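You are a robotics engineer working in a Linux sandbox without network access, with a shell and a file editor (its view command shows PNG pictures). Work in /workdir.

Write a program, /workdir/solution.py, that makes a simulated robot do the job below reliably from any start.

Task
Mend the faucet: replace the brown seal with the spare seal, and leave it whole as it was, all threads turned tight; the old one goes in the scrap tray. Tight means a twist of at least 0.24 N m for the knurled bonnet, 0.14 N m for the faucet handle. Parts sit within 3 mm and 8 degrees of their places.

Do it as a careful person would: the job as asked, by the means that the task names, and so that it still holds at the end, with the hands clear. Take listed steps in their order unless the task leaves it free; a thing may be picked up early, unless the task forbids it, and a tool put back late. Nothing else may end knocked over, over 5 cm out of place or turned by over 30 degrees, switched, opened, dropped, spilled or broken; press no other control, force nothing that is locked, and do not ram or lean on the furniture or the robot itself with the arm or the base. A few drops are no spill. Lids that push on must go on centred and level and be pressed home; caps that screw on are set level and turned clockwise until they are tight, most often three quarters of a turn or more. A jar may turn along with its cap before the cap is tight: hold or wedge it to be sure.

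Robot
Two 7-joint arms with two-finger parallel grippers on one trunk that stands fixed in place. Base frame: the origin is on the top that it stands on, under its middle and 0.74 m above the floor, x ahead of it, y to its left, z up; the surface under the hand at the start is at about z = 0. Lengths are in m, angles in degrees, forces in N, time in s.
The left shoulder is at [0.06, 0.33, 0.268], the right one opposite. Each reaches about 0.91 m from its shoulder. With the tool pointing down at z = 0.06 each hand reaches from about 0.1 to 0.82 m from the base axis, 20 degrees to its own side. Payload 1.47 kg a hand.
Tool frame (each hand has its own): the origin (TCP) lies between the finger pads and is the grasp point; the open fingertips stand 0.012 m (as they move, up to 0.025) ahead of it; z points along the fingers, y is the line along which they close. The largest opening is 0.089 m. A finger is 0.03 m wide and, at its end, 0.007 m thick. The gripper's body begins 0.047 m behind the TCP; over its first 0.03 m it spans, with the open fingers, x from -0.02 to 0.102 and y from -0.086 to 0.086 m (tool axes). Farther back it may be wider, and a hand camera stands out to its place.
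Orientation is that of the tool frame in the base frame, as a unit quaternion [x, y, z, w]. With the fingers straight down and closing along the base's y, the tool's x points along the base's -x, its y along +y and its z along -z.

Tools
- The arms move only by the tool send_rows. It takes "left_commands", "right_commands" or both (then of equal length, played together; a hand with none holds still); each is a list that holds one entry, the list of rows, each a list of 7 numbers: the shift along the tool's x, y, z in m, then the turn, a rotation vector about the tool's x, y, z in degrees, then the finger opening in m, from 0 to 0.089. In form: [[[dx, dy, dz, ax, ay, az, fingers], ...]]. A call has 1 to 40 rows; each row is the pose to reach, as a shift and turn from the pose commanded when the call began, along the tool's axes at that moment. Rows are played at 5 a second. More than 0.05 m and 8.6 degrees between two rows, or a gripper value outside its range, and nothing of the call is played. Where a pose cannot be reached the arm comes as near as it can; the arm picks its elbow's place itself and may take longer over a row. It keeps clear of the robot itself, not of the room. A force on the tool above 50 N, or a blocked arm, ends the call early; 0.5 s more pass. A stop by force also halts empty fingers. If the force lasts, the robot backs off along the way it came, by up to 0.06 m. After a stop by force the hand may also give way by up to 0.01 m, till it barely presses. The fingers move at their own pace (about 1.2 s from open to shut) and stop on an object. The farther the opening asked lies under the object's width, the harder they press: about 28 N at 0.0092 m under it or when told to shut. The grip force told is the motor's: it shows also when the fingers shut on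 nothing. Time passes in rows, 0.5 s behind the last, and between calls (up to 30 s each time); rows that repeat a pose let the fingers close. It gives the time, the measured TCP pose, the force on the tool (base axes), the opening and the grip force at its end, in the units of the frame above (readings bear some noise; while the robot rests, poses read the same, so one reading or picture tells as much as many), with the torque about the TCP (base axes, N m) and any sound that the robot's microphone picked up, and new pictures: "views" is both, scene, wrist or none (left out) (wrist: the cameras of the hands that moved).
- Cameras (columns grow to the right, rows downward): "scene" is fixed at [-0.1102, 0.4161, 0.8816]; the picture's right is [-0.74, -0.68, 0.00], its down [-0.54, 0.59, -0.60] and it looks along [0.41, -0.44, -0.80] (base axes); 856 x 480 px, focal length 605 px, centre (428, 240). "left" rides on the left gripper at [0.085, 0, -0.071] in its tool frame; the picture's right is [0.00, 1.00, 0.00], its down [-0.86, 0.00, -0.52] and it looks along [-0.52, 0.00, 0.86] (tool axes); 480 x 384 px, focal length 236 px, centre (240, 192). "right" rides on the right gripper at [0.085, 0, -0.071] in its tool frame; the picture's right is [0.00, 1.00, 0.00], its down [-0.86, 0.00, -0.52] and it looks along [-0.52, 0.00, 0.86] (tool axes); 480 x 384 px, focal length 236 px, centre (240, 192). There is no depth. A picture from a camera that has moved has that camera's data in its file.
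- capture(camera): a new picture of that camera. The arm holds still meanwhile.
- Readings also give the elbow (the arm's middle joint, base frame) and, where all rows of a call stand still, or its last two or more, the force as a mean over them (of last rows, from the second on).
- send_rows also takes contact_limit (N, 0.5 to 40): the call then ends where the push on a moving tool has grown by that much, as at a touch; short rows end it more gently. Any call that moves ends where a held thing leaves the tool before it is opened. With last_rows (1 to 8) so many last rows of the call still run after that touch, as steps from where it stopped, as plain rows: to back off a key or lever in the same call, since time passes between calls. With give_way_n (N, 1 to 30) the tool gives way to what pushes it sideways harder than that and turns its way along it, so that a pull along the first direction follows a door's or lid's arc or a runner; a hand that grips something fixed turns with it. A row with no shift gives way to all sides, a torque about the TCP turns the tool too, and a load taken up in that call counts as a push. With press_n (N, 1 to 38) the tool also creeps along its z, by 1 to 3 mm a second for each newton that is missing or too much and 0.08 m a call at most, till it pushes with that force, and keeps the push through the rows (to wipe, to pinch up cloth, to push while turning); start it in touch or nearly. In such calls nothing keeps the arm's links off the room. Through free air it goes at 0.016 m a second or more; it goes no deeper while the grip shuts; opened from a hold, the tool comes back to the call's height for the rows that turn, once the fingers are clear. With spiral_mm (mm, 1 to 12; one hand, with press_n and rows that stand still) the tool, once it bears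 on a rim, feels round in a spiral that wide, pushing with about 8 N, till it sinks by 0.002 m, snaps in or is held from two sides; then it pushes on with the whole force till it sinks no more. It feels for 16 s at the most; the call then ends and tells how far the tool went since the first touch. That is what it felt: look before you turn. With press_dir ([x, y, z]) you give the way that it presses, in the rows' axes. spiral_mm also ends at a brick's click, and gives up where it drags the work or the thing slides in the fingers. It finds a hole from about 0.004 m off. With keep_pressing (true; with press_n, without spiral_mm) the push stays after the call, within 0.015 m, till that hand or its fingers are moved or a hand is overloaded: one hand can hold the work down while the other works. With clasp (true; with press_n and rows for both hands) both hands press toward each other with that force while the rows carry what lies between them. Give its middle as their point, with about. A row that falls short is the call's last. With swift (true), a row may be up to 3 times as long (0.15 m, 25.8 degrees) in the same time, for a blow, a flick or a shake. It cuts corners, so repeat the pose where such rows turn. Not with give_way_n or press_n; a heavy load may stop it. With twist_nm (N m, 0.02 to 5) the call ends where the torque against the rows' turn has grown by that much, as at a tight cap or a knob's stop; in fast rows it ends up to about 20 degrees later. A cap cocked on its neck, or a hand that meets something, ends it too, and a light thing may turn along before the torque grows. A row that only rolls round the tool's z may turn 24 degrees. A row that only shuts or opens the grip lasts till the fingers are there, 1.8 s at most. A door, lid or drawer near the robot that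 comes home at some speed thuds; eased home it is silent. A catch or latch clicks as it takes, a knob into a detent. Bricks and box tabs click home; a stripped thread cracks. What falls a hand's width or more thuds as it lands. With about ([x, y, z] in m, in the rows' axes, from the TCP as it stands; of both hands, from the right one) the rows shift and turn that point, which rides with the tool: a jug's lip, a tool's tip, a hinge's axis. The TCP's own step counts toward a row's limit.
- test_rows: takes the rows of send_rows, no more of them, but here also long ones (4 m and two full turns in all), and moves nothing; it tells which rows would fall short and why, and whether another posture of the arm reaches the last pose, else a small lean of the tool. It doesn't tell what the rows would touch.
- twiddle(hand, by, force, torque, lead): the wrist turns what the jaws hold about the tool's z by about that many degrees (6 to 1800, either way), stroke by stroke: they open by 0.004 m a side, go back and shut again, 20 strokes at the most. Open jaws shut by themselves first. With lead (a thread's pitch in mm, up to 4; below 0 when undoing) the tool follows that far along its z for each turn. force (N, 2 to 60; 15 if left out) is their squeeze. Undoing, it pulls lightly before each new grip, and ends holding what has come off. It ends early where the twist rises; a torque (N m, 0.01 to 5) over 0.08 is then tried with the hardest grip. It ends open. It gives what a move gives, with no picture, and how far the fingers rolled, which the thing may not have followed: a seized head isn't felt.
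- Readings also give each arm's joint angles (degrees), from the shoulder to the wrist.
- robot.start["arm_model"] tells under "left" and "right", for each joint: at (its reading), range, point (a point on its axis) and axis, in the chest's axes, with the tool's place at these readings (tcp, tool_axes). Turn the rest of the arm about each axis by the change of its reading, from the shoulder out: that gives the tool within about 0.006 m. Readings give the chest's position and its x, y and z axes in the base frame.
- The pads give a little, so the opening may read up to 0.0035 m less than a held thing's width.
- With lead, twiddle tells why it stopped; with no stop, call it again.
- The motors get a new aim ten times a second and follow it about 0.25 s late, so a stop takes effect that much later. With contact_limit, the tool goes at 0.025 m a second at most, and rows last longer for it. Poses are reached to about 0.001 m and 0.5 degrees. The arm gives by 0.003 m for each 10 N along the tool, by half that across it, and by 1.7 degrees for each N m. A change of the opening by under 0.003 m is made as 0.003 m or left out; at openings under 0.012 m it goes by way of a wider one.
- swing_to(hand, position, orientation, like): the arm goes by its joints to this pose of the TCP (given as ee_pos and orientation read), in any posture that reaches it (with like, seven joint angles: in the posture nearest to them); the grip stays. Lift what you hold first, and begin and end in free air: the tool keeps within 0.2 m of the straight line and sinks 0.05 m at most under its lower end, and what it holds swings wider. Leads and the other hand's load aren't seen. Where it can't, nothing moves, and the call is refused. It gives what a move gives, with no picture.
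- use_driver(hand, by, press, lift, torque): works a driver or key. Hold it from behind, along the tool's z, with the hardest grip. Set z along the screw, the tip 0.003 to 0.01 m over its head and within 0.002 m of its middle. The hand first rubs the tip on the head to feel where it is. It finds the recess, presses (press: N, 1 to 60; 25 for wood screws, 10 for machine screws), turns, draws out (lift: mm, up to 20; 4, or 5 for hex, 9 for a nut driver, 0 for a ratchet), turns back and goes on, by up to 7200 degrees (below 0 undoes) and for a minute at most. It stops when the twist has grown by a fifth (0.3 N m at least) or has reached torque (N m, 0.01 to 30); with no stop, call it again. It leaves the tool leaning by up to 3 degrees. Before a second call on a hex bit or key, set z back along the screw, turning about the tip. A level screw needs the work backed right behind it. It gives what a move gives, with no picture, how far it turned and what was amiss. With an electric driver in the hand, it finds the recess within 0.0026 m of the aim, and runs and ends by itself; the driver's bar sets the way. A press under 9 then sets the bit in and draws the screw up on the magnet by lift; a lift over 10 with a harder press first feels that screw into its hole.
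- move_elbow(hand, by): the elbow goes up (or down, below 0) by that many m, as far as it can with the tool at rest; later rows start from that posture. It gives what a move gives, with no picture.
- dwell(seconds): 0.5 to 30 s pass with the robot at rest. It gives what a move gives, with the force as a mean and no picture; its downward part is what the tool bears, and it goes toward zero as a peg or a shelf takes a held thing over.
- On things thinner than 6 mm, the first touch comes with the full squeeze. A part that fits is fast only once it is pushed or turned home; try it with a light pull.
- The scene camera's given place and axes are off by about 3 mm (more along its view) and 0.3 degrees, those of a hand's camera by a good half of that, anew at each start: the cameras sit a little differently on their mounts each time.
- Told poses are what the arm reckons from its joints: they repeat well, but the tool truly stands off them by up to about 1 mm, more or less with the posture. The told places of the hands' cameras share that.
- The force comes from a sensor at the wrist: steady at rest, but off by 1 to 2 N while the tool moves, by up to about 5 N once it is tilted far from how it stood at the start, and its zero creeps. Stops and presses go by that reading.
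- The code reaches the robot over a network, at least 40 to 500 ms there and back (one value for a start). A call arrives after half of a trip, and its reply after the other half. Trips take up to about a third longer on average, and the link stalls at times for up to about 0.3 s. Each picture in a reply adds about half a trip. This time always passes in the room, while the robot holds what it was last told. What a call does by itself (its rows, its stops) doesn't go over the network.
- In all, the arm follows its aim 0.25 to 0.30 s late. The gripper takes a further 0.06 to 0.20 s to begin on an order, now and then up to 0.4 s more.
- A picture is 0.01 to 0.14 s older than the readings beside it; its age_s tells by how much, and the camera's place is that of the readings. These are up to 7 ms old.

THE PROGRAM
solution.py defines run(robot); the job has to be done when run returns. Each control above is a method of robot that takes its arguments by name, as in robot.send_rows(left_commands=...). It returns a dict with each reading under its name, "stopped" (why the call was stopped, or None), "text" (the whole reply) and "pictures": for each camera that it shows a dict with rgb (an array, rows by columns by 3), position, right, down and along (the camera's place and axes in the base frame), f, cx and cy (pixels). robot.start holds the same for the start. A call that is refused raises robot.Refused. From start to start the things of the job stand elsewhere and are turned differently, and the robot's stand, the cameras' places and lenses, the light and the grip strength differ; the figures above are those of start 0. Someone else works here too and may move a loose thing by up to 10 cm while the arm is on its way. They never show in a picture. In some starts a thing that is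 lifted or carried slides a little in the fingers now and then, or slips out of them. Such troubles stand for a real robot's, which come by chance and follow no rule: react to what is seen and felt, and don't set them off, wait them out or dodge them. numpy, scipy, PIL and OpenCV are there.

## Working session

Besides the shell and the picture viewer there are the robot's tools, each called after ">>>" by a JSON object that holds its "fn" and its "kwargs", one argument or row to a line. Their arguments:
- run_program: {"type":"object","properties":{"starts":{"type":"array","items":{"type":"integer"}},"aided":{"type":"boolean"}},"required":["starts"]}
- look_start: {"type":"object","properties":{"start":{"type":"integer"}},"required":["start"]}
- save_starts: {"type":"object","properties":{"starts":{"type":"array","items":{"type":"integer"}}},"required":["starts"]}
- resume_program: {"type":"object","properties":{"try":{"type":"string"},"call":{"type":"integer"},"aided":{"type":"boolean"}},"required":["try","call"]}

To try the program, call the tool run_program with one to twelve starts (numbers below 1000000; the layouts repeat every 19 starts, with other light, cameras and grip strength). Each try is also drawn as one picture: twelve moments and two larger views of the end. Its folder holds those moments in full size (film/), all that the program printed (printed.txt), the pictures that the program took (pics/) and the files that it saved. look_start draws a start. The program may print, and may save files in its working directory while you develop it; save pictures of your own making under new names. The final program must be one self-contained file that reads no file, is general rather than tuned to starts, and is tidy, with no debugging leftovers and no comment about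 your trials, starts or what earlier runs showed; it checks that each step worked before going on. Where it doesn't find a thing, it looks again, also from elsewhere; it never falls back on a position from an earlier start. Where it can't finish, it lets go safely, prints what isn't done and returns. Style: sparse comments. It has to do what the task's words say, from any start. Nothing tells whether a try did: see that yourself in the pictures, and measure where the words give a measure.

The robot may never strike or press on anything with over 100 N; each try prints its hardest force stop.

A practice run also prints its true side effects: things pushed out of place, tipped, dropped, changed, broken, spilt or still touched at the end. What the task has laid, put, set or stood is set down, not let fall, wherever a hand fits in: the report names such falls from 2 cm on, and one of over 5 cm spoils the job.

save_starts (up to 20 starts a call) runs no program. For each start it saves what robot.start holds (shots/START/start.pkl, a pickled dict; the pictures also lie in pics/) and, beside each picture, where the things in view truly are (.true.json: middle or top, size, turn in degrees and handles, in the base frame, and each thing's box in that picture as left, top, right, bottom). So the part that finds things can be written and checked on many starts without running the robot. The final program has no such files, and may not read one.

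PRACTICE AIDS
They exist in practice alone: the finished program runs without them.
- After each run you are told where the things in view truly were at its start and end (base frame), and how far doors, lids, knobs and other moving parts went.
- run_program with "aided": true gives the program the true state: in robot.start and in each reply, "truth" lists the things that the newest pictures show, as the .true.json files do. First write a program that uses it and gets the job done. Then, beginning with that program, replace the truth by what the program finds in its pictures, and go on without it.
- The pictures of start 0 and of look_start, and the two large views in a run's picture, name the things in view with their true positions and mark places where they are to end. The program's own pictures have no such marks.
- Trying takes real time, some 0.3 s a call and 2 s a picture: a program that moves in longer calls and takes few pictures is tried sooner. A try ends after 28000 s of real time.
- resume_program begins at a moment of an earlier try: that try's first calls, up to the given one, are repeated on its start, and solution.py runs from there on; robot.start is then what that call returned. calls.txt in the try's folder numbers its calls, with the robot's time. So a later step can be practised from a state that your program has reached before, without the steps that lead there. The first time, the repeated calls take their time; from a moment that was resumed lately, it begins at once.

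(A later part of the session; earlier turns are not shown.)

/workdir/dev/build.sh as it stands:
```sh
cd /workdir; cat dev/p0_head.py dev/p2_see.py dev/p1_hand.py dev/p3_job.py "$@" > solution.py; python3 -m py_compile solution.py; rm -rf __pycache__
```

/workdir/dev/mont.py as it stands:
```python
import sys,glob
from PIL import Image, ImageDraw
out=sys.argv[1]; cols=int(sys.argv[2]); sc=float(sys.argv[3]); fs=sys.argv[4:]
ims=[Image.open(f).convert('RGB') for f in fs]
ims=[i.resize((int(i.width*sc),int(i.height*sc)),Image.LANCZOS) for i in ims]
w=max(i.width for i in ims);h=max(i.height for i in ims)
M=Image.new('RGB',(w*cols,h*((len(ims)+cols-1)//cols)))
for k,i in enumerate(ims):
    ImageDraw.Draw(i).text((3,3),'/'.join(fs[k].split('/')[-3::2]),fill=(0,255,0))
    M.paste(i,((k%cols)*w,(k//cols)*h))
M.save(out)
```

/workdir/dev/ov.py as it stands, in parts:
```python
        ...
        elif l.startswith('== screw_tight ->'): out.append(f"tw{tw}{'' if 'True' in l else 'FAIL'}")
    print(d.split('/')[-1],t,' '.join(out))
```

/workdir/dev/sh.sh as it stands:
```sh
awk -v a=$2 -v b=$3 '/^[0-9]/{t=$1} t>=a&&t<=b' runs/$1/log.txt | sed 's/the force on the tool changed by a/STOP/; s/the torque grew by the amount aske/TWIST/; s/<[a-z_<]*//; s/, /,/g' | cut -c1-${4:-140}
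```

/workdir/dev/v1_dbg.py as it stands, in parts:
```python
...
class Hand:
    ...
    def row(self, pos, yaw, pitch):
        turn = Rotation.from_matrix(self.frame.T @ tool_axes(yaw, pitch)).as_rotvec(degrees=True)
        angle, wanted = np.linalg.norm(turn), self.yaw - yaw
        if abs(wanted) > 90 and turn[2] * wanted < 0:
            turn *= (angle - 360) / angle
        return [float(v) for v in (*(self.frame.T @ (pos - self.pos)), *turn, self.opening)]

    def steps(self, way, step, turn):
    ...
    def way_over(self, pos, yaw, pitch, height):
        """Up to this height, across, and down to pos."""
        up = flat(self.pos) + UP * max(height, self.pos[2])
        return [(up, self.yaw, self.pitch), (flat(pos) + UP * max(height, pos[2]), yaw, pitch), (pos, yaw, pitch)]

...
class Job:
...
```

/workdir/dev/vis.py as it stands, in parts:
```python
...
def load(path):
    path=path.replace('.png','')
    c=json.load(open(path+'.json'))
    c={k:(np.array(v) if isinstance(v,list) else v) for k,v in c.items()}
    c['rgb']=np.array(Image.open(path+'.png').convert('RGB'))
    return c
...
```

>>> {"fn": "run_program", "kwargs": {
  "starts": [40,42,44,47,48,53,56,46],
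  "aided": true
}}

```text
start 40: the program ran to its end; ended at 719 s after 580 calls; force stops 0; side effects: none; picture: runs/030_start40/film.png
truly, at the start (base frame, m): spare seal middle [0.401, 0.34, 0.005], turned -166.0 degrees; knurled bonnet middle [0.17, 0.045, 0.08], turned -90.0 degrees; faucet handle middle [0.17, 0.045, 0.14], turned -90.0 degrees; faucet leaflet middle [0.501, 0.091, 0.133], turned -96.0 degrees
truly, at the end (base frame, m): spare seal middle [0.279, 0.202, 0.005], turned -166.0 degrees; white pressure ring middle [0.327, 0.152, 0.004], turned -90.0 degrees; knurled bonnet middle [0.295, -0.081, 0.017], turned 90.0 degrees; faucet handle middle [0.162, -0.102, 0.035], turned -89.0 degrees; brown seal middle [0.377, 0.055, 0.005], turned -80.0 degrees; scrap top [0.19, -0.255, 0.004], turned -90.0 degrees; tin beaker middle [0.28, 0.9, 0.058], turned -90.0 degrees
Stopped: the brown seal did not get into the tray. Not done: put the brown seal in the scrap tray, put the spare seal on, put the white pressure ring on, put the knurled bonnet on, put the faucet handle on.

start 42: the program ran to its end; ended at 753 s after 369 calls; force stops 0; side effects: none; picture: runs/030_start42/film.png
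truly, at the start (base frame, m): spare seal middle [0.112, 0.116, 0.005], turned 72.0 degrees; knurled bonnet middle [0.27, -0.005, 0.08], turned -90.0 degrees; faucet handle middle [0.27, -0.005, 0.14], turned -90.0 degrees; scrap top [0.29, -0.305, 0.004], turned -90.0 degrees; faucet leaflet middle [0.532, -0.025, 0.133], turned -72.0 degrees; scrap tray middle [0.29, -0.305, 0.01], turned -90.0 degrees
truly, at the end (base frame, m): knurled bonnet middle [0.27, -0.005, 0.081], turned 105.0 degrees; faucet handle middle [0.27, -0.005, 0.14], turned -83.0 degrees; brown seal middle [0.29, -0.31, 0.009], turned -100.0 degrees; scrap top [0.29, -0.305, 0.004], turned -90.0 degrees; scrap tray middle [0.29, -0.305, 0.01], turned -90.0 degrees
The faucet is mended.

start 44: the program ran to its end; ended at 1085 s after 560 calls; force stops 1, the hardest at 92 N; side effects: none; picture: runs/030_start44/film.png
truly, at the start (base frame, m): spare seal middle [0.215, 0.152, 0.015], turned 118.0 degrees; knurled bonnet middle [0.22, -0.005, 0.08], turned -90.0 degrees; faucet handle middle [0.22, -0.005, 0.14], turned -90.0 degrees; scrap top [0.24, -0.305, 0.004], turned -90.0 degrees; faucet leaflet middle [0.472, -0.048, 0.133], turned -109.0 degrees
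truly, at the end (base frame, m): spare seal middle [0.327, 0.151, 0.005], turned 113.0 degrees; white pressure ring middle [0.372, 0.106, 0.004], turned -90.0 degrees; knurled bonnet middle [0.138, 0.117, 0.017], turned 89.0 degrees; faucet handle middle [0.211, -0.126, 0.035], turned 90.0 degrees; brown seal middle [0.364, 0.205, 0.005], turned -89.0 degrees; scrap top [0.24, -0.305, 0.004], turned -90.0 degrees; tin beaker middle [0.33, 0.85, 0.058], turned -90.0 degrees; scrap tray middle [0.24, -0.305, 0.01], turned -90.0 degrees
Stopped: the brown seal did not get into the tray. Not done: put the brown seal in the scrap tray, put the spare seal on, put the white pressure ring on, put the knurled bonnet on, put the faucet handle on.

start 47: the program ran to its end; ended at 196 s after 210 calls; force stops 0; side effects: none; picture: runs/030_start47/film.png
truly, at the start (base frame, m): spare seal middle [0.182, 0.254, 0.005], turned 27.0 degrees; knurled bonnet middle [0.27, -0.105, 0.08], turned -90.0 degrees; faucet handle middle [0.27, -0.105, 0.14], turned -90.0 degrees; scrap top [0.29, -0.405, 0.004], turned -90.0 degrees; faucet leaflet middle [0.573, -0.025, 0.133], turned -108.0 degrees; scrap tray middle [0.29, -0.405, 0.01], turned -90.0 degrees
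truly, at the end (base frame, m): spare seal middle [0.201, 0.074, 0.005], turned -68.0 degrees; knurled bonnet middle [0.27, -0.105, 0.08], turned -90.0 degrees; faucet handle middle [0.138, -0.101, 0.014], turned 47.0 degrees; scrap tray middle [0.29, -0.405, 0.01], turned -90.0 degrees
Stopped: there is no room to set the faucet handle down. Not done: take the faucet handle off, take the knurled bonnet off, take the white pressure ring off, put the brown seal in the scrap tray, put the spare seal on, put the white pressure ring on, put the knurled bonnet on, put the faucet handle on.

start 48: the program ran to its end; ended at 1562 s after 1837 calls; force stops 4, the hardest at 86 N; side effects: none; picture: runs/030_start48/film.png
truly, at the start (base frame, m): spare seal middle [0.162, 0.212, 0.005], turned -85.0 degrees; knurled bonnet middle [0.22, 0.045, 0.08], turned -90.0 degrees; faucet handle middle [0.22, 0.045, 0.14], turned -90.0 degrees; scrap top [0.24, -0.255, 0.004], turned -90.0 degrees; faucet leaflet middle [0.525, 0.171, 0.133], turned -94.0 degrees; scrap tray middle [0.24, -0.255, 0.01], turned -90.0 degrees
truly, at the end (base frame, m): spare seal middle [0.22, 0.045, 0.081], turned -112.0 degrees; white pressure ring middle [0.221, 0.045, 0.089], turned -75.0 degrees; knurled bonnet middle [0.088, -0.178, 0.017], turned 94.0 degrees; faucet handle middle [0.291, -0.108, 0.035], turned 90.0 degrees; brown seal middle [0.239, -0.264, 0.009], turned -87.0 degrees; scrap top [0.239, -0.259, 0.004], turned -87.0 degrees; scrap tray middle [0.239, -0.259, 0.01], turned -87.0 degrees
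Stopped: the knurled bonnet could not be stood up. Not done: put the knurled bonnet on, put the faucet handle on.

start 53: the program ran to its end; ended at 730 s after 423 calls; force stops 0; side effects: none; picture: runs/030_start53/film.png
truly, at the start (base frame, m): knurled bonnet middle [0.22, -0.005, 0.08], turned -90.0 degrees; faucet handle middle [0.22, -0.005, 0.14], turned -90.0 degrees; scrap top [0.24, -0.305, 0.004], turned -90.0 degrees; faucet leaflet middle [0.503, 0.028, 0.133], turned -109.0 degrees; scrap tray middle [0.24, -0.305, 0.01], turned -90.0 degrees
truly, at the end (base frame, m): spare seal middle [0.151, -0.129, 0.005], turned -48.0 degrees; white pressure ring middle [0.292, -0.179, 0.004], turned -90.0 degrees; knurled bonnet middle [0.219, -0.15, 0.017], turned 90.0 degrees; faucet handle middle [0.135, 0.106, 0.035], turned -89.0 degrees; brown seal middle [0.362, 0.119, 0.005], turned -64.0 degrees; scrap top [0.24, -0.305, 0.004], turned -90.0 degrees; scrap tray middle [0.24, -0.305, 0.01], turned -90.0 degrees
Stopped: the brown seal did not get into the tray. Not done: put the brown seal in the scrap tray, put the spare seal on, put the white pressure ring on, put the knurled bonnet on, put the faucet handle on.

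start 56: the program ran to its end; ended at 165 s after 129 calls; force stops 0; side effects: none; picture: runs/030_start56/film.png
truly, at the start (base frame, m): spare seal middle [0.095, 0.205, 0.005], turned -105.0 degrees; knurled bonnet middle [0.27, -0.105, 0.08], turned -90.0 degrees; faucet handle middle [0.27, -0.105, 0.14], turned -90.0 degrees; scrap top [0.29, -0.405, 0.004], turned -90.0 degrees; faucet leaflet middle [0.55, 0.028, 0.133], turned -77.0 degrees; scrap tray middle [0.29, -0.405, 0.01], turned -90.0 degrees
truly, at the end (base frame, m): spare seal middle [0.197, 0.102, 0.005], turned -158.0 degrees; knurled bonnet middle [0.27, -0.105, 0.08], turned -90.0 degrees; faucet handle middle [0.186, -0.187, 0.035], turned -90.0 degrees; scrap tray middle [0.29, -0.405, 0.01], turned -90.0 degrees
Stopped: there is no room to set the faucet handle down. Not done: take the faucet handle off, take the knurled bonnet off, take the white pressure ring off, put the brown seal in the scrap tray, put the spare seal on, put the white pressure ring on, put the knurled bonnet on, put the faucet handle on.

start 46: the program ran to its end; ended at 873 s after 482 calls; force stops 0; side effects: none; picture: runs/030_start46/film.png
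truly, at the start (base frame, m): spare seal middle [0.396, 0.304, 0.005], turned 122.0 degrees; knurled bonnet middle [0.27, -0.005, 0.08], turned -90.0 degrees; faucet handle middle [0.27, -0.005, 0.14], turned -90.0 degrees; scrap top [0.29, -0.305, 0.004], turned -90.0 degrees; faucet leaflet middle [0.544, -0.015, 0.133], turned -83.0 degrees; scrap tray middle [0.29, -0.305, 0.01], turned -90.0 degrees
truly, at the end (base frame, m): knurled bonnet middle [0.27, -0.005, 0.081], turned 120.0 degrees; faucet handle middle [0.27, -0.005, 0.14], turned -99.0 degrees; brown seal middle [0.29, -0.31, 0.009], turned -90.0 degrees; scrap top [0.29, -0.305, 0.004], turned -90.0 degrees; scrap tray middle [0.29, -0.305, 0.01], turned -90.0 degrees
The faucet is mended.
```

```bash
cd /workdir; python3 dev/ov.py runs/030_*
```

```text
030_start40 719 fa0.75 49:shift 349:SHORT@lower<set_down<take_of 350:SHORT@to_height<touch<lower 360:brown0.61@344,39,12/0.67,0.74,0.0 366:shift 390:brown0.61@349,38,12/1.0,0.0,0.0 396:shift 427:brown0.59@350,36,12/0.54,0.84,0.0 434:shift 459:brown0.60@352,36,12/0.54,0.84,0.0 465:shift 490:brown0.60@356,36,12/0.54,0.84,0.0 506:survey 514:brown0.57@359,35,12/0.59,0.81,0.0 520:shift 546:brown0.59@368,41,12/0.63,0.78,0.0 552:shift 579:brown0.56@387,56,12/0.16,0.99,0.0 586:shift 618:brown0.55@377,56,12/0.05,1.0,0.0 626:shift 659:brown0.55@388,56,12/0.1,0.99,0.0 666:shift 686:brown0.55@377,56,12/0.05,1.0,0.0 692:shift
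030_start42 752 fa0.70 50:shift pushx0t3 f0.3 slipx2t0 f0.1 slipx1t0 f4.6 tw0.39 f0.0 slipx1t0 f3.3 tw0.21 f-1.0
030_start44 1084 fa0.74 57:shift 433:SHORT@lower<set_down<take_of 434:SHORT@to_height<touch<lower 436:SHORT@lower<set_down<take_of 448:brown0.55@365,203,12/0.05,1.0,0.0 456:shift 488:brown0.53@364,203,12/0.0,1.0,0.0 497:shift 522:brown0.54@363,203,12/0.05,1.0,0.0 530:shift 564:brown0.56@362,203,12/0.0,1.0,0.0 582:survey 592:brown0.54@362,203,12/0.0,1.0,0.0 597:brown0.39@136,92,12/0.26,0.97,0.0 601:brown0.33@202,138,12/1.0,0.05,0.0 606:brown0.35@210,-136,12/-0.81,0.59,0.0 610:brown0.44@178,-3,12/-0.74,0.67,0.0 627:survey 636:brown0.17@32,-56,12/-0.81,0.59,0.0 645:brown0.56@252,88,12/0.1,0.99,0.0 652:shift 677:brown0.57@253,89,12/-0.05,1.0,0.0 685:shift 717:brown0.55@253,89,12/-0.05,1.0,0.0 725:shift 766:brown0.58@253,89,12/0.0,1.0,0.0 783:survey 794:brown0.55@362,203,12/0.0,1.0,0.0 798:brown0.35@139,90,12/-0.16,0.99,0.0 802:brown0.33@202,140,12/1.0,0.05,0.0 807:brown0.34@211,-138,12/-0.78,0.63,0.0 811:brown0.41@170,-12,12/-0.87,0.5,0.0 829:survey 838:brown0.16@36,-48,12/-0.91,0.41,0.0 847:brown0.45@266,-377,12/0.0,1.0,0.0 852:brown0.55@253,89,12/-0.05,1.0,0.0 884:brown0.54@252,89,12/-0.05,1.0,0.0 899:survey 908:brown0.63@284,12,12/-0.63,0.78,0.0 915:shift 934:brown0.73@286,16,12/-0.1,0.99,0.0 940:shift 953:F23@seize<shift<scrap 967:brown0.73@285,15,12/-0.1,0.99,0.0 975:shift 984:F29@seize<shift<scrap 994:brown0.75@286,16,12/-0.21,0.98,0.0 1009:survey 1019:brown0.54@362,203,12/0.0,1.0,0.0 1024:brown0.37@136,92,12/0.31,0.95,0.0 1028:brown0.34@202,141,12/1.0,0.05,0.0 1033:brown0.36@212,-138,12/-0.89,0.45,0.0 1044:brown0.56@204,-258,12/1.0,0.0,0.0 1055:shift
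030_start46 872 fa0.67 48:shift 250:SOUND fNone 272:survey 279:knurl0.62@96,-46,16/-0.0,-0.0,-1.0 279:shift 295:SOUND 301:knurl0.06@113,-100,16/up 314:survey 325:knurl0.62@151,-186,17/-0.31,0.95,0.0 325:shift 363:knurl0.72@385,-150,16/-0.0,-0.0,-1.0 363:shift 389:knurl0.66@384,-149,17/0.05,-1.0,0.0 389:shift pushx0t2 f-0.1 slipx2t0 f0.0 slipx1t0 f4.4 tw0.39 f-0.1 slipx1t0 f3.3 tw0.25 f-1.1
030_start47 196 fa0.52 47:shift 55:SHORT@shift<make_ready 56:SHORT@seize<shift<make_ready 58:SHORT@to_height<touch<seize 64:shift 178:SHORT@lower<set_down<take_of 179:SHORT@to_height<touch<lower 181:SHORT@lower<set_down<take_of 182:SHORT@lower<set_down<take_of 182:SHORT@lower<set_down<take_of 183:SHORT@lower<set_down<take_of 184:SHORT@lower<set_down<take_of 185:SHORT@lower<set_down<take_of 186:SHORT@lower<set_down<take_of 187:SHORT@to_height<touch<withdr 189:SOUND
030_start48 1561 fa0.70 42:shift 258:SHORT@hold_on_faucet<lift_of f-0.1 295:SHORT@to_height<swing<use pushx0t1 f-0.2 slipx6t1 f-0.1 480:knurl0.14@85,-147,16/-0.0,-0.0,-1.0 483:SHORT@to_height<swing<survey 491:survey 503:knurl0.38@263,-213,17/0.1,-0.99,0.0 514:knurl0.42@215,-303,17/-1.0,-0.05,0.0 522:knurl0.56@224,44,17/-1.0,0.0,0.0 522:shift 536:knurl0.53@222,46,17/-0.05,1.0,0.0 536:shift 551:knurl0.55@223,45,17/0.0,1.0,0.0 551:shift 575:knurl0.53@223,45,17/0.0,1.0,0.0 585:survey 597:knurl0.46@213,-298,17/-0.05,1.0,0.0 603:knurl0.46@223,66,16/up 608:knurl0.38@263,-214,17/0.0,1.0,0.0 611:knurl0.41@193,49,17/-1.0,0.05,0.0 627:survey 635:knurl0.37@251,-330,16/-0.0,-0.0,-1.0 639:SHORT@to_height<swing<use 647:knurl0.41@201,-216,16/-0.0,-0.0,-1.0 656:knurl0.46@277,66,16/up 667:knurl0.55@246,55,17/0.99,-0.1,0.0 667:shift 679:knurl0.48@259,38,16/up 689:survey 703:knurl0.48@214,-298,17/-0.05,1.0,0.0 707:knurl0.43@262,-214,17/-0.99,-0.16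,0.0 711:knurl0.58@224,44,17/-1.0,-0.05,0.0 721:knurl0.40@210,-223,17/0.0,1.0,0.0 723:SHORT@to_height<swing<use 738:survey 745:knurl0.46@278,67,16/up 749:knurl0.37@261,-322,16/up 756:knurl0.43@178,42,16/up 762:knurl0.40@425,-38,16/up 766:knurl0.54@247,54,17/0.99,-0.16,0.0 766:shift 783:knurl0.50@259,37,16/up 793:survey 805:knurl0.44@213,-298,17/0.0,1.0,0.0 810:knurl0.44@263,-214,17/-0.99,-0.16,0.0 814:knurl0.58@224,44,17/-1.0,-0.05,0.0 820:knurl0.42@211,-216,17/-1.0,0.0,0.0 821:SHORT@to_height<swing<use 834:survey 840:knurl0.39@178,42,16/up 847:knurl0.37@251,-330,16/-0.0,-0.0,-1.0 851:knurl0.46@277,66,16/up 855:knurl0.53@243,55,17/1.0,-0.05,0.0 855:shift 883:knurl0.64@240,41,16/up 883:shift 894:knurl0.52@220,45,17/-1.0,0.0,0.0 904:survey 916:knurl0.46@213,-298,17/-0.05,1.0,0.0 920:knurl0.44@264,-216,17/-1.0,-0.05,0.0 924:knurl0.57@224,44,17/-1.0,-0.05,0.0 933:knurl0.40@209,-223,17/-0.05,1.0,0.0 935:SHORT@to_height<swing<use 951:survey 957:knurl0.47@277,67,16/up 961:knurl0.38@261,-321,16/up 967:knurl0.45@178,41,16/up 980:knurl0.40@420,-38,16/up 990:survey 994:knurl0.43@282,89,17/-0.0,-1.0,0.0 997:knurl0.34@502,-49,16/up 999:knurl0.39@538,7,16/up 1002:knurl0.48@282,3,17/0.0,1.0,0.0 1005:knurl0.33@444,102,16/up 1015:survey 1018:knurl0.40@452,-49,16/up 1023:knurl0.23@563,397,16/up 1027:knurl0.32@162,89,17/-0.0,-1.0,0.0 1031:knurl0.15@604,111,17/0.99,-0.1,0.0 1035:knurl0.30@185,210,17/-0.0,-1.0,0.0 1050:survey 1056:knurl0.54@243,56,17/1.0,-0.05,0.0 1072:survey 1076:knurl0.34@542,-32,17/0.98,-0.21,0.0 1079:knurl0.29@531,99,16/up 1081:knurl0.61@581,42,16/-0.0,-0.0,-1.0 1081:shift 1091:knurl0.45@608,36,16/-0.0,-0.0,-1.0 1101:survey 1113:knurl0.46@213,-298,17/-0.05,1.0,0.0 1117:knurl0.44@264,-216,17/-1.0,-0.05,0.0 1122:knurl0.40@193,48,17/-1.0,0.0,0.0 1124:knurl0.54@224,44,17/-1.0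,0.05,0.0 1137:survey 1146:knurl0.37@252,-330,16/-0.0,-0.0,-1.0 1149:SHORT@to_height<swing<use 1158:knurl0.36@201,-216,16/-0.0,-0.0,-1.0 1166:knurl0.46@277,67,16/up 1175:knurl0.51@248,66,16/up 1175:shift 1184:knurl0.56@234,61,16/up 1184:shift 1193:knurl0.51@244,64,16/up 1193:shift 1211:knurl0.50@251,47,16/up 1211:shift 1222:knurl0.49@271,43,16/up 1232:survey 1243:knurl0.37@250,-213,16/-0.0,-0.0,-1.0 1254:knurl0.43@217,-305,17/-0.99,-0.16,0.0 1262:knurl0.57@226,45,17/-1.0,0.0,0.0 1272:knurl0.41@210,-223,17/-0.05,1.0,0.0 1273:SHORT@to_height<swing<use 1290:survey 1297:knurl0.45@278,67,16/up 1301:knurl0.37@251,-330,16/-0.0,-0.0,-1.0 1308:knurl0.46@179,41,16/up 1320:knurl0.56@246,54,17/0.99,-0.16,0.0 1331:survey 1335:knurl0.44@282,89,17/-0.0,-1.0,0.0 1339:knurl0.37@566,-60,16/up 1342:knurl0.31@560,90,16/up 1344:knurl0.34@582,-41,17/-0.99,0.1,0.0 1348:knurl0.46@282,3,17/0.0,1.0,0.0 1358:survey 1362:knurl0.32@164,89,17/-0.0,-1.0,0.0 1367:knurl0.35@591,-59,16/up 1371:knurl0.30@186,189,17/-0.0,-1.0,0.0 1376:knurl0.62@608,36,16/-0.0,-0.0,-1.0 1376:shift 1387:knurl0.26@630,32,16/up 1396:survey 1409:knurl0.46@213,-298,17/0.05,-1.0,0.0 1414:knurl0.37@251,-214,17/-1.0,-0.05,0.0 1419:knurl0.35@595,126,16/up 1423:knurl0.56@222,46,17/-1.0,0.0,0.0 1438:survey 1444:knurl0.48@277,66,16/up 1452:knurl0.39@178,42,16/up 1458:knurl0.37@251,-330,16/-0.0,-0.0,-1.0 1461:SHORT@to_height<swing<use 1469:knurl0.36@202,-216,16/-0.0,-0.0,-1.0 1484:survey 1488:knurl0.43@283,89,17/-0.0,-1.0,0.0 1492:knurl0.36@616,-45,17/-0.99,-0.1,0.0 1495:knurl0.26@580,-8,16/up 1498:knurl0.30@586,83,16/up 1500:knurl0.32@570,189,16/up 1510:survey 1515:knurl0.30@186,210,17/-0.0,-1.0,0.0 1518:knurl0.35@163,89,17/-0.0,-1.0,0.0 1523:knurl0.34@633,146,16/up 1525:knurl0.22@539,260,16/up 1540:survey 1547:knurl0.50@248,68,16/up 1547:shift
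030_start53 729 fa0.74 51:shift 283:SHORT@lower<set_down<take_of 363:SHORT@lower<set_down<take_of 364:SHORT@to_height<touch<lower 368:SHORT@lower<set_down<take_of 376:brown0.58@352,97,12/0.59,0.81,0.0 384:shift 408:brown0.61@366,117,4/up 415:shift 434:brown0.60@365,117,12/-0.1,0.99,0.0 440:shift 461:brown0.62@362,117,12/-0.05,1.0,0.0 468:shift 498:brown0.60@359,118,12/-0.05,1.0,0.0 514:survey 523:brown0.61@359,118,12/-0.05,1.0,0.0 528:brown0.17@17,156,12/1.0,0.0,0.0 532:brown0.44@217,-174,12/-0.99,0.16,0.0 536:brown0.57@129,111,12/-0.98,0.21,0.0 544:shift 567:brown0.58@129,111,12/-0.89,0.45,0.0 571:SHORT@to_height<swing<locate 574:shift 600:brown0.56@129,111,12/-0.84,0.54,0.0 604:SHORT@to_height<swing<locate 607:shift 643:brown0.57@140,105,12/-0.99,0.16,0.0 653:shift 674:brown0.50@162,81,12/-0.98,0.21,0.0 678:SHORT@to_height<swing<locate 681:shift 699:brown0.55@156,86,12/-0.89,0.45,0.0 705:shift
030_start56 165 fa0.56 45:shift 138:SHORT@lower<set_down<take_of 141:SHORT@lower<set_down<take_of 142:SHORT@to_height<touch<lower 143:SHORT@lower<set_down<take_of 145:SHORT@lower<set_down<take_of 146:SHORT@lower<set_down<take_of 147:SHORT@lower<set_down<take_of 148:SHORT@lower<set_down<take_of 149:SHORT@lower<set_down<take_of 160:SHORT@to_height<back_off<wit 161:SHORT@to_height<swing<use
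```

```bash
cd /workdir; sed -i "s/' '.join(out))/' '.join(out[:34]),'...' if len(out)>34 else '')/" dev/ov.py; sh dev/sh.sh 030_start40 343 358 120; echo; sh dev/sh.sh 030_start47 174 190 130; echo;  sh dev/sh.sh 030_start56 135 145 130; echo; sh dev/sh.sh 030_start48 240 272 130; grep -h -i "force.*above\|over 50\|above 50\|force on the tool [^c]" runs/030_*/log.txt | cut -c1-150; grep -h "^[0-9]* 3\(49\|50\)\.. s" runs/030_start40/calls.txt
```

```text
345.9 r wring [170.2,44.4,150.4] y-0 w22.9 F[-0.3,-0.3,0.2] t0.0 
349.7 r lower [194.4,-254.8,121.3] y0 w22.9 F[0.2,-0.4,0.3] t0.0 SHORT
350.6 r to_height [194.8,-255.0,121.5] y-0 w22.9 F[-0.1,-0.2,0.6] t0.0 SHORT
353.8 r lower [351.6,53.9,41.7] y0 w22.9 F[0.2,-0.2,0.9] t0.0 
355.7 r to_height [351.0,53.7,25.9] y0 w22.9 F[0.2,-0.3,1.2] t0.0 STOP
357.5 r fingers [351.0,53.7,25.9] y0 w38.7 F[0.0,-0.3,0.7] t0.0 

174.9 l to_height [269.8,-104.5,171.5] y-0 w30.4 F[-0.2,-0.1,-0.4] t0.0  | fauce [270,-105,151] y90 t0
175.8 l to_height [270.1,-105.0,179.6] y-0 w30.4 F[-0.2,-0.1,-0.5] t0.0  | fauce [270,-105,159] y90 t0
178.2 l lower [151.3,-116.9,165.9] y-0 w30.4 F[-0.1,0.0,-0.5] t0.0 SHORT | fauce [151,-117,145] y91 t0
179.2 l to_height [152.3,-116.2,162.1] y-0 w30.4 F[0.0,-0.2,-0.3] t0.01 SHORT | fauce [152,-117,141] y90 t1
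181.0 l lower [163.7,-127.6,191.2] y0 w30.4 F[0.0,0.0,-0.6] t0.0 SHORT | fauce [164,-128,170] y91 t1
182.0 l lower [165.1,-128.1,192.8] y0 w30.4 F[-0.2,0.0,-0.3] t0.0 SHORT | fauce [165,-129,172] y91 t1
182.9 l lower [166.3,-128.9,193.3] y0 w30.4 F[0.1,0.1,-0.4] t0.0 SHORT | fauce [166,-129,172] y91 t1
183.9 l lower [167.4,-128.7,192.8] y0 w30.4 F[0.0,0.1,-0.3] t0.0 SHORT | fauce [168,-129,172] y91 t1
184.9 l lower [166.8,-128.9,193.8] y1 w30.4 F[0.2,-0.1,-0.5] t0.01 SHORT | fauce [167,-129,173] y91 t1
185.9 l lower [169.4,-130.5,195.5] y1 w30.4 F[-0.1,0.0,-0.5] t0.0 SHORT | fauce [170,-131,175] y92 t1
186.9 l lower [169.5,-130.3,196.3] y1 w30.4 F[0.0,0.0,-0.7] t0.0 SHORT
187.6 l to_height [170.7,-129.9,195.7] y1 w30.4 F[0.0,0.1,-0.6] t0.0 SHORT | fauce [171,-131,175] y92 t1
189.4 l fingers [170.2,-129.8,195.2] y1 w50.0 F[0.0,0.1,0.1] t0.0 heard: thud | fauce [138,-101,14] y47 t87

135.3 l fingers [269.5,-105.2,164.4] y0 w30.4 F[0.0,-0.1,-0.3] t0.01 
136.6 l to_height [269.6,-104.5,170.9] y0 w30.4 F[-0.8,0.1,-0.6] t0.0  | fauce [270,-105,151] y-90 t0
137.6 l to_height [269.0,-104.5,179.9] y0 w30.4 F[-0.2,0.2,-0.6] t0.01  | fauce [270,-105,159] y-90 t0
138.9 l lower [266.6,-130.3,191.6] y-0 w30.4 F[-0.1,0.2,-0.6] t0.0 SHORT | fauce [267,-130,171] y-90 t0
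141.1 l lower [147.6,-110.7,151.3] y0 w30.4 F[-0.3,-0.1,-0.5] t0.01 SHORT | fauce [148,-111,131] y-90 t0
142.1 l to_height [149.9,-111.6,147.6] y0 w30.4 F[0.2,0.3,-0.6] t0.0 SHORT | fauce [151,-112,127] y-90 t0
143.1 l lower [149.2,-126.3,192.4] y0 w30.4 F[0.1,0.0,-0.8] t0.01 SHORT | fauce [150,-127,172] y-89 t1

240.2 l roll_to [219.7,45.6,103.2] y-0 w50.3 F[-0.3,0.5,0.3] t-0.01 
241.0 l settle [220.8,44.8,103.0] y0 w50.3 F[-0.4,0.6,0.3] t-0.01 
241.8 l settle [220.0,45.4,103.0] y0 w50.3 F[-0.4,0.5,0.3] t0.0 
243.6 l fingers [220.1,45.4,103.0] y0 w34.8 F[-0.1,0.7,0.5] t0.0 
244.8 l to_height [220.0,45.2,109.7] y0 w34.8 F[-0.4,0.6,-0.9] t0.0  | knurl [220,45,92] y91 t0
247.4 l to_height [220.3,44.9,158.5] y0 w34.8 F[-0.3,0.5,-0.9] t-0.01  | knurl [220,45,141] y91 t0
250.6 l lower [111.0,-128.9,50.6] y0 w34.8 F[-0.3,0.3,-0.5] t-0.01  | knurl [111,-129,32] y91 t0
252.4 l to_height [110.7,-128.6,34.7] y0 w34.8 F[-0.3,0.2,0.4] t0.0 STOP | knurl [111,-129,17] y91 t0
254.0 l fingers [110.7,-128.6,34.7] y0 w50.3 F[-0.4,0.5,0.2] t-0.01 
254.8 l let_go [111.2,-128.2,74.9] y0 w50.3 F[0.2,0.2,0.2] t0.0 
== take_off -> None
256.3 l inspect [110.9,-128.7,140.1] y0 w60.3 F[-0.2,0.5,0.3] t-0.01 
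  # find_loose knurled bonnet 0.83 [111.8,-128.2,16.5] ax[0.0,0.0,1.0] lv0.0 0.3s
== take_off white pressure ring
258.0 l hold_on_faucet [110.6,-129.0,219.4] y0 w39.2 F[-0.2,0.5,0.6] t0.0 SHORT | white [220,45,89] y-90 t0 | brown [220,45,81] y-
262.4 l hold_on_faucet [221.4,45.6,113.1] y-0 w42.2 F[-1.8,0.7,4.0] t-0.02 
268.4 l fingers [221.6,46.5,113.7] y-0 w35.5 F[-1.2,6.0,6.9] t-0.03  | white [220,46,90] y-90 t0
270.7 l fingers [221.9,46.3,114.4] y-0 w50.3 F[-0.4,0.4,0.5] t-0.01  | white [220,46,89] y-89 t0
271.9 l to_height [220.7,45.4,230.2] y-0 w50.3 F[-0.4,0.5,0.3] t-0.01 
== feel_part white pressure ring
924.4 r seize<shift<scrap [285.5, 10.3, 86.8] y-51 w46.4 F[-0.6, 0.4, -0.3] t0.03 the force on the tool passed its l
431.4 l to_height<touch<feel_part [220.8, 44.6, 110.0] y0 w14.4 F[-0.3, 1.8, 2.2] t-0.01 the force on the tool passed its l | spare [220, 45, 81] y-11
997.6 l inspect<find<make_ready [525.6, -41.2, 209.0] y-0 w59.9 F[-0.1, 1.3, -0.2] t-0.01 the force on the tool passed its l
999.7 l inspect<find<make_ready [529.5, 21.5, 207.9] y-0 w59.9 F[0.2, 1.1, 0.1] t0.0 the force on the tool passed its l
1031.8 l inspect<find<make_ready [601.0, 124.0, 183.9] y0 w59.6 F[0.0, 1.0, -0.3] t0.0 the force on the tool passed its l
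190 349.7 s send_rows
191 350.6 s send_rows
```

```bash
cd /workdir; grep -n " 13[678]\.[0-9] s" runs/030_start56/calls.txt; sh dev/sh.sh 030_start48 272 300 120 | grep -v settle | head -30; grep "knurl \[" runs/030_start48/log.txt | awk '$1>255' | head -3 | cut -c1-200; python3 - <<'E'
import json,glob,pickle,numpy as np
for t in json.load(open(glob.glob('shots/6/pics/*scene.true.json')[0])):
    print({k:v for k,v in t.items() if k!='box'})
s=pickle.load(open('shots/6/start.pkl','rb')); m=s['arm_model']['left']
for k,v in m.items(): print(k,np.round(v,3).tolist())
E
```

```text
114:114 136.6 s send_rows
115:115 137.6 s send_rows
116:116 138.9 s send_rows
273.3 l feel_part [221.4,46.0,156.2] y-0 w50.3 F[-0.2,0.5,0.4] t0.0 
275.1 l fingers [221.4,46.1,156.1] y-0 w15.2 F[-0.2,0.5,0.3] t-0.01 
277.7 l to_height [221.4,45.5,118.1] y-0 w15.2 F[-0.8,0.9,1.7] t-0.01 STOP
278.5 l to_height [221.4,46.1,121.5] y-0 w15.2 F[-0.3,0.8,0.5] t-0.01  | white [220,45,89] y-90 t0
== feel_part -> -0.1
280.3 l fingers [221.4,46.1,121.5] y-0 w39.2 F[-0.3,0.7,0.4] t-0.01 
281.1 l hold_on_faucet [220.8,46.0,111.5] y-0 w39.2 F[-0.5,0.7,0.5] t-0.02 
283.0 l fingers [221.9,45.6,111.4] y-0 w22.9 F[-0.4,-0.7,0.6] t-0.01  | white [220,46,89] y-88 t0
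285.2 l to_height [221.5,46.2,150.3] y-0 w22.9 F[-0.4,0.6,0.1] t-0.01  | white [219,46,128] y-88 t0
287.6 l lower [180.4,-167.7,41.6] y-0 w22.9 F[-0.6,0.5,0.6] t-0.01  | white [178,-168,19] y-88 t1
289.5 l to_height [180.3,-167.3,26.3] y-0 w22.9 F[-0.3,0.5,0.9] t-0.01 STOP | white [178,-167,4] y-87 t0
291.3 l fingers [180.4,-166.4,26.3] y-0 w38.9 F[-0.4,0.4,0.3] t-0.01  | white [178,-166,4] y-87 t0
292.1 l let_go [179.7,-166.4,66.6] y-0 w38.9 F[-0.4,0.7,0.4] t-0.01 
== take_off -> None
293.6 l inspect [179.6,-167.0,140.1] y-0 w59.9 F[-0.4,0.6,0.3] t-0.01 
  # find_loose white pressure ring 0.95 [179.2,-165.6,4.0] ax[0.0,0.0,1.0] lv0.0 0.1s
== scrap brown seal
295.3 l to_height [179.1,-167.2,242.6] y-0 w59.9 F[-0.2,0.5,0.1] t-0.01 SHORT
299.3 l swing [269.5,560.3,330.5] y90 w59.9 F[-0.3,0.7,0.3] t0.0 
388.5 l take<mount<put_on [166.5, -90.0, 49.5] y90 w42.9 F[-0.3, 0.5, 0.3] t-0.01  | knurl [88, -178, 17] y94 t0Traceback (most recent call last):
  File "<stdin>", line 3, in <module>
AttributeError: 'str' object has no attribute 'items'
```

```bash
cd /workdir; sh dev/sh.sh 030_start48 304 392 120 | grep -v "settle\|fingers\|roll_to" | head -40;  python3 - <<'E'
import json,glob,pickle,numpy as np
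d=json.load(open(glob.glob('shots/6/pics/*scene.true.json')[0]))
print(str(d)[:1500])
s=pickle.load(open('shots/6/start.pkl','rb')); m=s['arm_model']['left']
for k,v in m.items(): print(k,np.round(v,3).tolist())
E
cat > dev/x2.py <<'E'

def run(robot):
    job=Job(robot); h=job.left
    print(robot.start['left_joint angles'],robot.start['left_elbow'],h.at)
    for tgt in ((.26,-.23,.19),(.15,-.117,.19),(.15,-.117,.06),(.38,-.23,.19),(.2,.05,.19)):
        for st in ((.045,8),(.25,45)):
            rows=[h.row(*p) for p in h.steps(h.way_over(np.array(tgt),0,0,.19),*st)]
            print(tgt,len(rows),robot.test_rows(left_commands=[rows])['text'][:420].replace('\n',' / '))
    r=robot.send_rows(left_commands=[[h.row(*p) for p in h.steps(h.way_over(np.array((.26,-.23,.19)),0,0,.19),.045,8)]])
    print(r['text'].split('\n')[-1], r['left_joint angles'],r['left_elbow'])
E
sh dev/build.sh dev/dbg.py dev/x2.py
```

```text
307.7 r swing [234.5,-259.9,299.6] y-45 w88.8 F[0.0,0.1,-0.3] t0.0 
  # find_tray 0.67 [240.0,-260.0,20.0] ax[1.0,0.0,0.0] lv0.0 0.6s
== feel_axis brown seal
311.8 r feel_axis [219.6,45.9,148.1] y0 w44.8 F[-0.3,-0.1,0.4] t-0.01 
314.2 r to_height [220.3,45.1,102.2] y0 w44.8 F[-0.8,-0.1,0.2] t0.0 
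315.0 r feel_axis [220.3,45.2,102.6] y0 w44.8 F[-0.6,-0.1,0.1] t0.0 
320.9 r feel_axis [220.3,44.9,102.1] y-90 w38.9 F[-0.3,0.0,0.2] t-0.01 
326.8 r feel_axis [220.1,45.0,102.2] y0 w38.9 F[-0.3,0.2,0.4] t-0.01 
332.7 r feel_axis [220.2,45.0,102.7] y-90 w38.9 F[-0.3,-0.2,0.6] t-0.02 
== feel_axis -> [220.2  44.9   0. ]
== take_off brown seal
338.8 r hold_on_faucet [220.1,44.9,102.4] y0 w38.9 F[-0.3,-0.1,0.2] t-0.01 
349.2 r wring [219.8,45.0,124.7] y-45 w22.9 F[-0.4,0.4,-5.3] t0.0 
357.9 r wring [220.0,45.1,150.7] y-0 w22.9 F[-0.6,0.1,0.4] t-0.01 
361.0 r lower [239.5,-259.7,46.4] y-0 w22.9 F[-0.6,0.0,0.4] t-0.02 
363.3 r to_height [239.8,-260.5,30.0] y-0 w22.9 F[-0.4,-0.1,0.6] t-0.01 STOP
365.8 r let_go [239.5,-259.8,70.3] y-0 w38.9 F[-0.4,0.1,0.3] t-0.02 
== take_off -> None
367.2 r inspect [240.4,-260.4,139.9] y-0 w59.9 F[-0.4,0.1,0.3] t-0.01 
  # find_loose brown seal 0.72 [241.2,-261.1,4.5] ax[0.0,0.0,1.0] lv0.0 0.1s
370.7 r to_height [239.4,-260.6,280.2] y-0 w88.8 F[-0.6,-0.3,0.4] t-0.02 
372.5 r swing [239.8,-260.3,299.9] y-45 w88.8 F[-0.6,-0.3,0.3] t0.0 
  # find_tray 0.49 [240.0,-260.0,20.0] ax[1.0,0.0,0.0] lv0.0 0.6s
374.7 r swing [239.8,-380.3,300.2] y-45 w88.8 F[-0.4,0.3,0.3] t-0.01 
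  # find_tray 0.30 [240.0,-260.0,20.0] ax[1.0,0.0,0.0] lv0.0 0.6s
377.4 r swing [239.3,-139.2,300.2] y-45 w88.8 F[-0.9,-0.1,0.5] t-0.02 
  # find_tray 0.55 [240.0,-255.0,20.0] ax[1.0,0.0,0.0] lv0.0 0.6s
== scrap -> None
== put_on spare seal
380.8 r swing [269.6,-560.3,329.8] y-90 w88.8 F[-0.6,0.2,0.6] t-0.01 
== take spare seal
385.3 l inspect [166.6,-90.0,141.2] y0 w59.9 F[-0.3,0.8,0.2] t-0.01 
  # find_loose spare seal 0.99 [165.5,-90.3,4.5] ax[0.0,0.0,1.0] lv0.0 0.1s
388.5 l take [166.5,-90.0,49.5] y90 w42.9 F[-0.3,0.5,0.3] t-0.01  | knurl [88,-178,17] y94 t0
390.1 l to_height [167.3,-90.6,28.4] y90 w42.9 F[-0.5,0.7,0.2] t-0.01 
{'time_s': 0.0, 'things': [{'name': 'spare seal', 'centre': [0.215, 0.152, 0.015], 'size': [0.023, 0.023, 0.009], 'yaw': 118.0, 'tilt': 0, 'foot_top_z': [0.01, 0.019], 'box': [327, 255, 342, 269]}, {'name': 'knurled bonnet', 'centre': [0.22, -0.005, 0.08], 'size': [0.035, 0.035, 0.033], 'yaw': -90.0, 'tilt': 0, 'foot_top_z': [0.064, 0.097], 'box': [403, 267, 427, 295]}, {'name': 'faucet handle', 'centre': [0.22, -0.005, 0.14], 'size': [0.031, 0.031, 0.07], 'yaw': -90.0, 'tilt': 0, 'foot_top_z': [0.105, 0.175], 'box': [403, 234, 425, 276]}, {'name': 'scrap', 'top': [0.24, -0.305, 0.004], 'size': [0.114, 0.084], 'yaw': -90.0}, {'name': 'faucet leaflet', 'centre': [0.472, -0.048, 0.133], 'size': [0.42, 0.193, 0.265], 'yaw': -109.0, 'tilt': 0, 'foot_top_z': [0.0, 0.265], 'box': [399, 24, 675, 326]}, {'name': 'scrap tray', 'centre': [0.24, -0.305, 0.01], 'size': [0.12, 0.09, 0.02], 'yaw': -90.0, 'tilt': 0, 'foot_top_z': [0.0, 0.02], 'box': [549, 346, 649, 400]}]}
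at [39.76, -11.47, -0.62, 109.02, -0.25, 82.42, -140.89]
range [[-175.0, 175.0], [-116.0, 118.0], [-175.0, 175.0], [-3.0, 181.0], [-175.0, 175.0], [-95.0, 178.0], [-175.0, 175.0]]
point [[0.06, 0.33, 0.0], [0.06, 0.33, 0.0], [0.015, 0.367, 0.287], [0.055, 0.335, 0.298], [0.326, 0.114, 0.329], [0.326, 0.114, 0.329], [0.385, 0.066, 0.232]]
axis [[0.0, 0.0, -1.0], [0.64, 0.769, 0.0], [0.153, -0.127, -0.98], [0.631, 0.776, -0.002], [-0.769, 0.626, 0.131], [0.632, 0.775, 0.002], [-0.002, -0.001, 1.0]]Traceback (most recent call last):
  File "<stdin>", line 5, in <module>
    return _wrapfunc(a, 'round', decimals=decimals, out=out)
    return _wrapit(obj, method, *args, **kwds)
    result = getattr(arr, method)(*args, **kwds)
numpy._core._exceptions._UFuncOutputCastingError: Cannot cast ufunc 'multiply' output from dtype('float64') to dtype('bool') with casting rule 'same_kind'
```

>>> {"fn": "resume_program", "kwargs": {
  "try": "030_start56",
  "call": 115
}}

```text
start 56: the program ran to its end; ended at 140 s after 11 calls; force stops 1, the hardest at 53 N; side effects: none; picture: runs/031_start56/film.png
truly, at the start (base frame, m): spare seal middle [0.095, 0.205, 0.005], turned -105.0 degrees; knurled bonnet middle [0.27, -0.105, 0.08], turned -90.0 degrees; faucet handle middle [0.27, -0.105, 0.14], turned -90.0 degrees; scrap top [0.29, -0.405, 0.004], turned -90.0 degrees; faucet leaflet middle [0.55, 0.028, 0.133], turned -77.0 degrees; scrap tray middle [0.29, -0.405, 0.01], turned -90.0 degrees
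truly, at the end (base frame, m): spare seal middle [0.197, 0.102, 0.005], turned -158.0 degrees; knurled bonnet middle [0.27, -0.105, 0.08], turned -90.0 degrees; faucet handle middle [0.27, -0.105, 0.144], turned -88.0 degrees; scrap top [0.29, -0.405, 0.004], turned -90.0 degrees; faucet leaflet middle [0.55, 0.028, 0.133], turned -77.0 degrees; scrap tray middle [0.29, -0.405, 0.01], turned -90.0 degrees
[171.9, -66.5, -79.4, 113.4, -64.1, 89.7, -72.5] [0.3289, 0.316, 0.3941] [ 0.2694 -0.1046  0.1798]
(0.26, -0.23, 0.19) 5 left hand would fall short: row 2, 3, 4, 5 (row 2: joint 1 at its end (1 is at the shoulder); short by 0.017 m and 0.0 degrees; no clear posture reaches the last pose from here; it does with the tool turned by [-15.0, 0.0, 0.0] degrees about the base axes)
(0.26, -0.23, 0.19) 3 left hand would fall short: row 2, 3 (row 2: joint 1 at its end (1 is at the shoulder); short by 0.101 m and 0.0 degrees; no clear posture reaches the last pose from here; it does with the tool turned by [-15.0, 0.0, 0.0] degrees about the base axes)
(0.15, -0.117, 0.19) 5 every row is in reach
(0.15, -0.117, 0.19) 3 every row is in reach
(0.15, -0.117, 0.06) 7 left hand would fall short: row 5, 6, 7 (row 5: joint 1 at its end (1 is at the shoulder); short by 0.022 m and 0.0 degrees; another posture of the arm reaches the last pose)
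(0.15, -0.117, 0.06) 3 left hand would fall short: row 3 (row 3: joint 1 at its end (1 is at the shoulder); short by 0.109 m and 0.0 degrees; another posture of the arm reaches the last pose)
(0.38, -0.23, 0.19) 6 left hand would fall short: row 2, 3, 4, 5, 6 (row 2: joint 1 at its end (1 is at the shoulder); short by 0.009 m and 0.0 degrees; another posture of the arm reaches the last pose)
(0.38, -0.23, 0.19) 3 left hand would fall short: row 2, 3 (row 2: joint 1 at its end (1 is at the shoulder); short by 0.135 m and 0.0 degrees; another posture of the arm reaches the last pose)
(0.2, 0.05, 0.19) 6 every row is in reach
(0.2, 0.05, 0.19) 3 every row is in reach
stopped in row 3 (left hand): the force on the tool passed its limit at 53 N (the readings are from after the stop); the commanded pose is now the measured one [174.8, -44.5, -91.9, 109.6, -45.7, 79.0, -82.0] [0.2711, 0.2958, 0.4762]
```

```bash
cd /workdir; cat > dev/pk.py <<'E'
import sys,glob,re
# pictures of a run between two times
d='runs/'+sys.argv[1]; a,b=float(sys.argv[2]),float(sys.argv[3])
T={int(l.split()[0]):float(l.split()[1]) for l in open(d+'/calls.txt')}
print(' '.join(f for f in sorted(glob.glob(d+'/pics/*.png'),key=lambda f:int(f.split('/')[-1].split('_')[0])) if a<=T.get(int(f.split('/')[-1].split('_')[0]),-1)<=b))
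E
python3 dev/mont.py pics/a.png 4 0.85 $(python3 dev/pk.py 030_start40 359 361) $(python3 dev/pk.py 030_start44 447 449)  $(python3 dev/pk.py 030_start48 366 368) $(python3 dev/pk.py 030_start48 371 373) $(python3 dev/pk.py 030_start48 479 492)
```

```text
(no output)
```

View /workdir/pics/a.png

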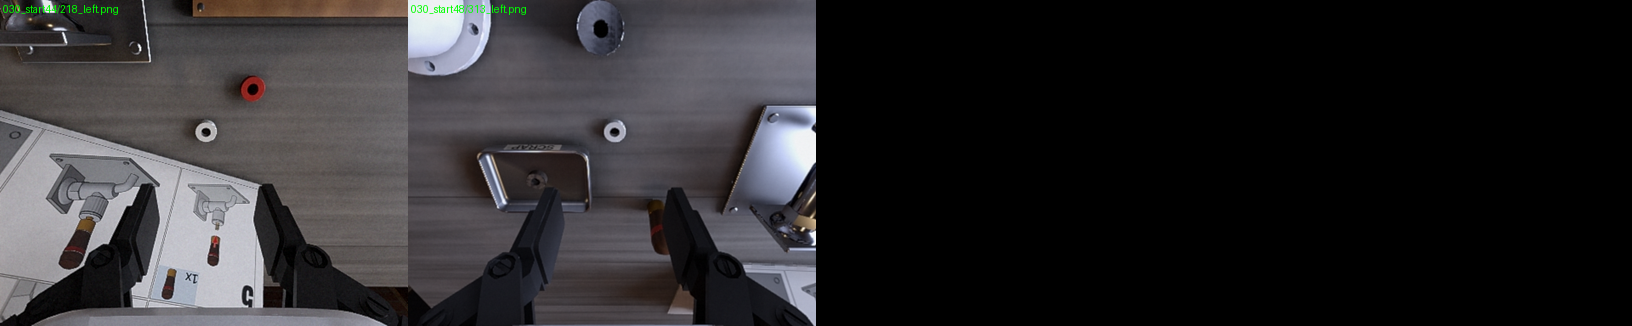

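```bash
cd /workdir; cat > dev/pk.py <<'E'
import sys,glob
def pics(run):
    d='runs/'+run
    T=[float(l.split()[1]) for l in open(d+'/calls.txt') if 'capture' in l]
    F=sorted((f for f in glob.glob(d+'/pics/*.png') if not f.split('/')[-1].startswith('000')),key=lambda f:int(f.split('/')[-1].split('_')[0]))
    return list(zip(T,F))
if __name__=='__main__':
    print(' '.join(f for t,f in pics(sys.argv[1]) if float(sys.argv[2])<=t<=float(sys.argv[3])))
E
python3 dev/mont.py pics/a.png 4 0.85 $(python3 dev/pk.py 030_start40 359 362) $(python3 dev/pk.py 030_start44 447 450)  $(python3 dev/pk.py 030_start48 366 369) $(python3 dev/pk.py 030_start48 371 374) $(python3 dev/pk.py 030_start48 479 493); grep -c capture runs/030_start48/calls.txt; ls runs/030_start48/pics/*.png | wc -l
```

```text
195
198
```

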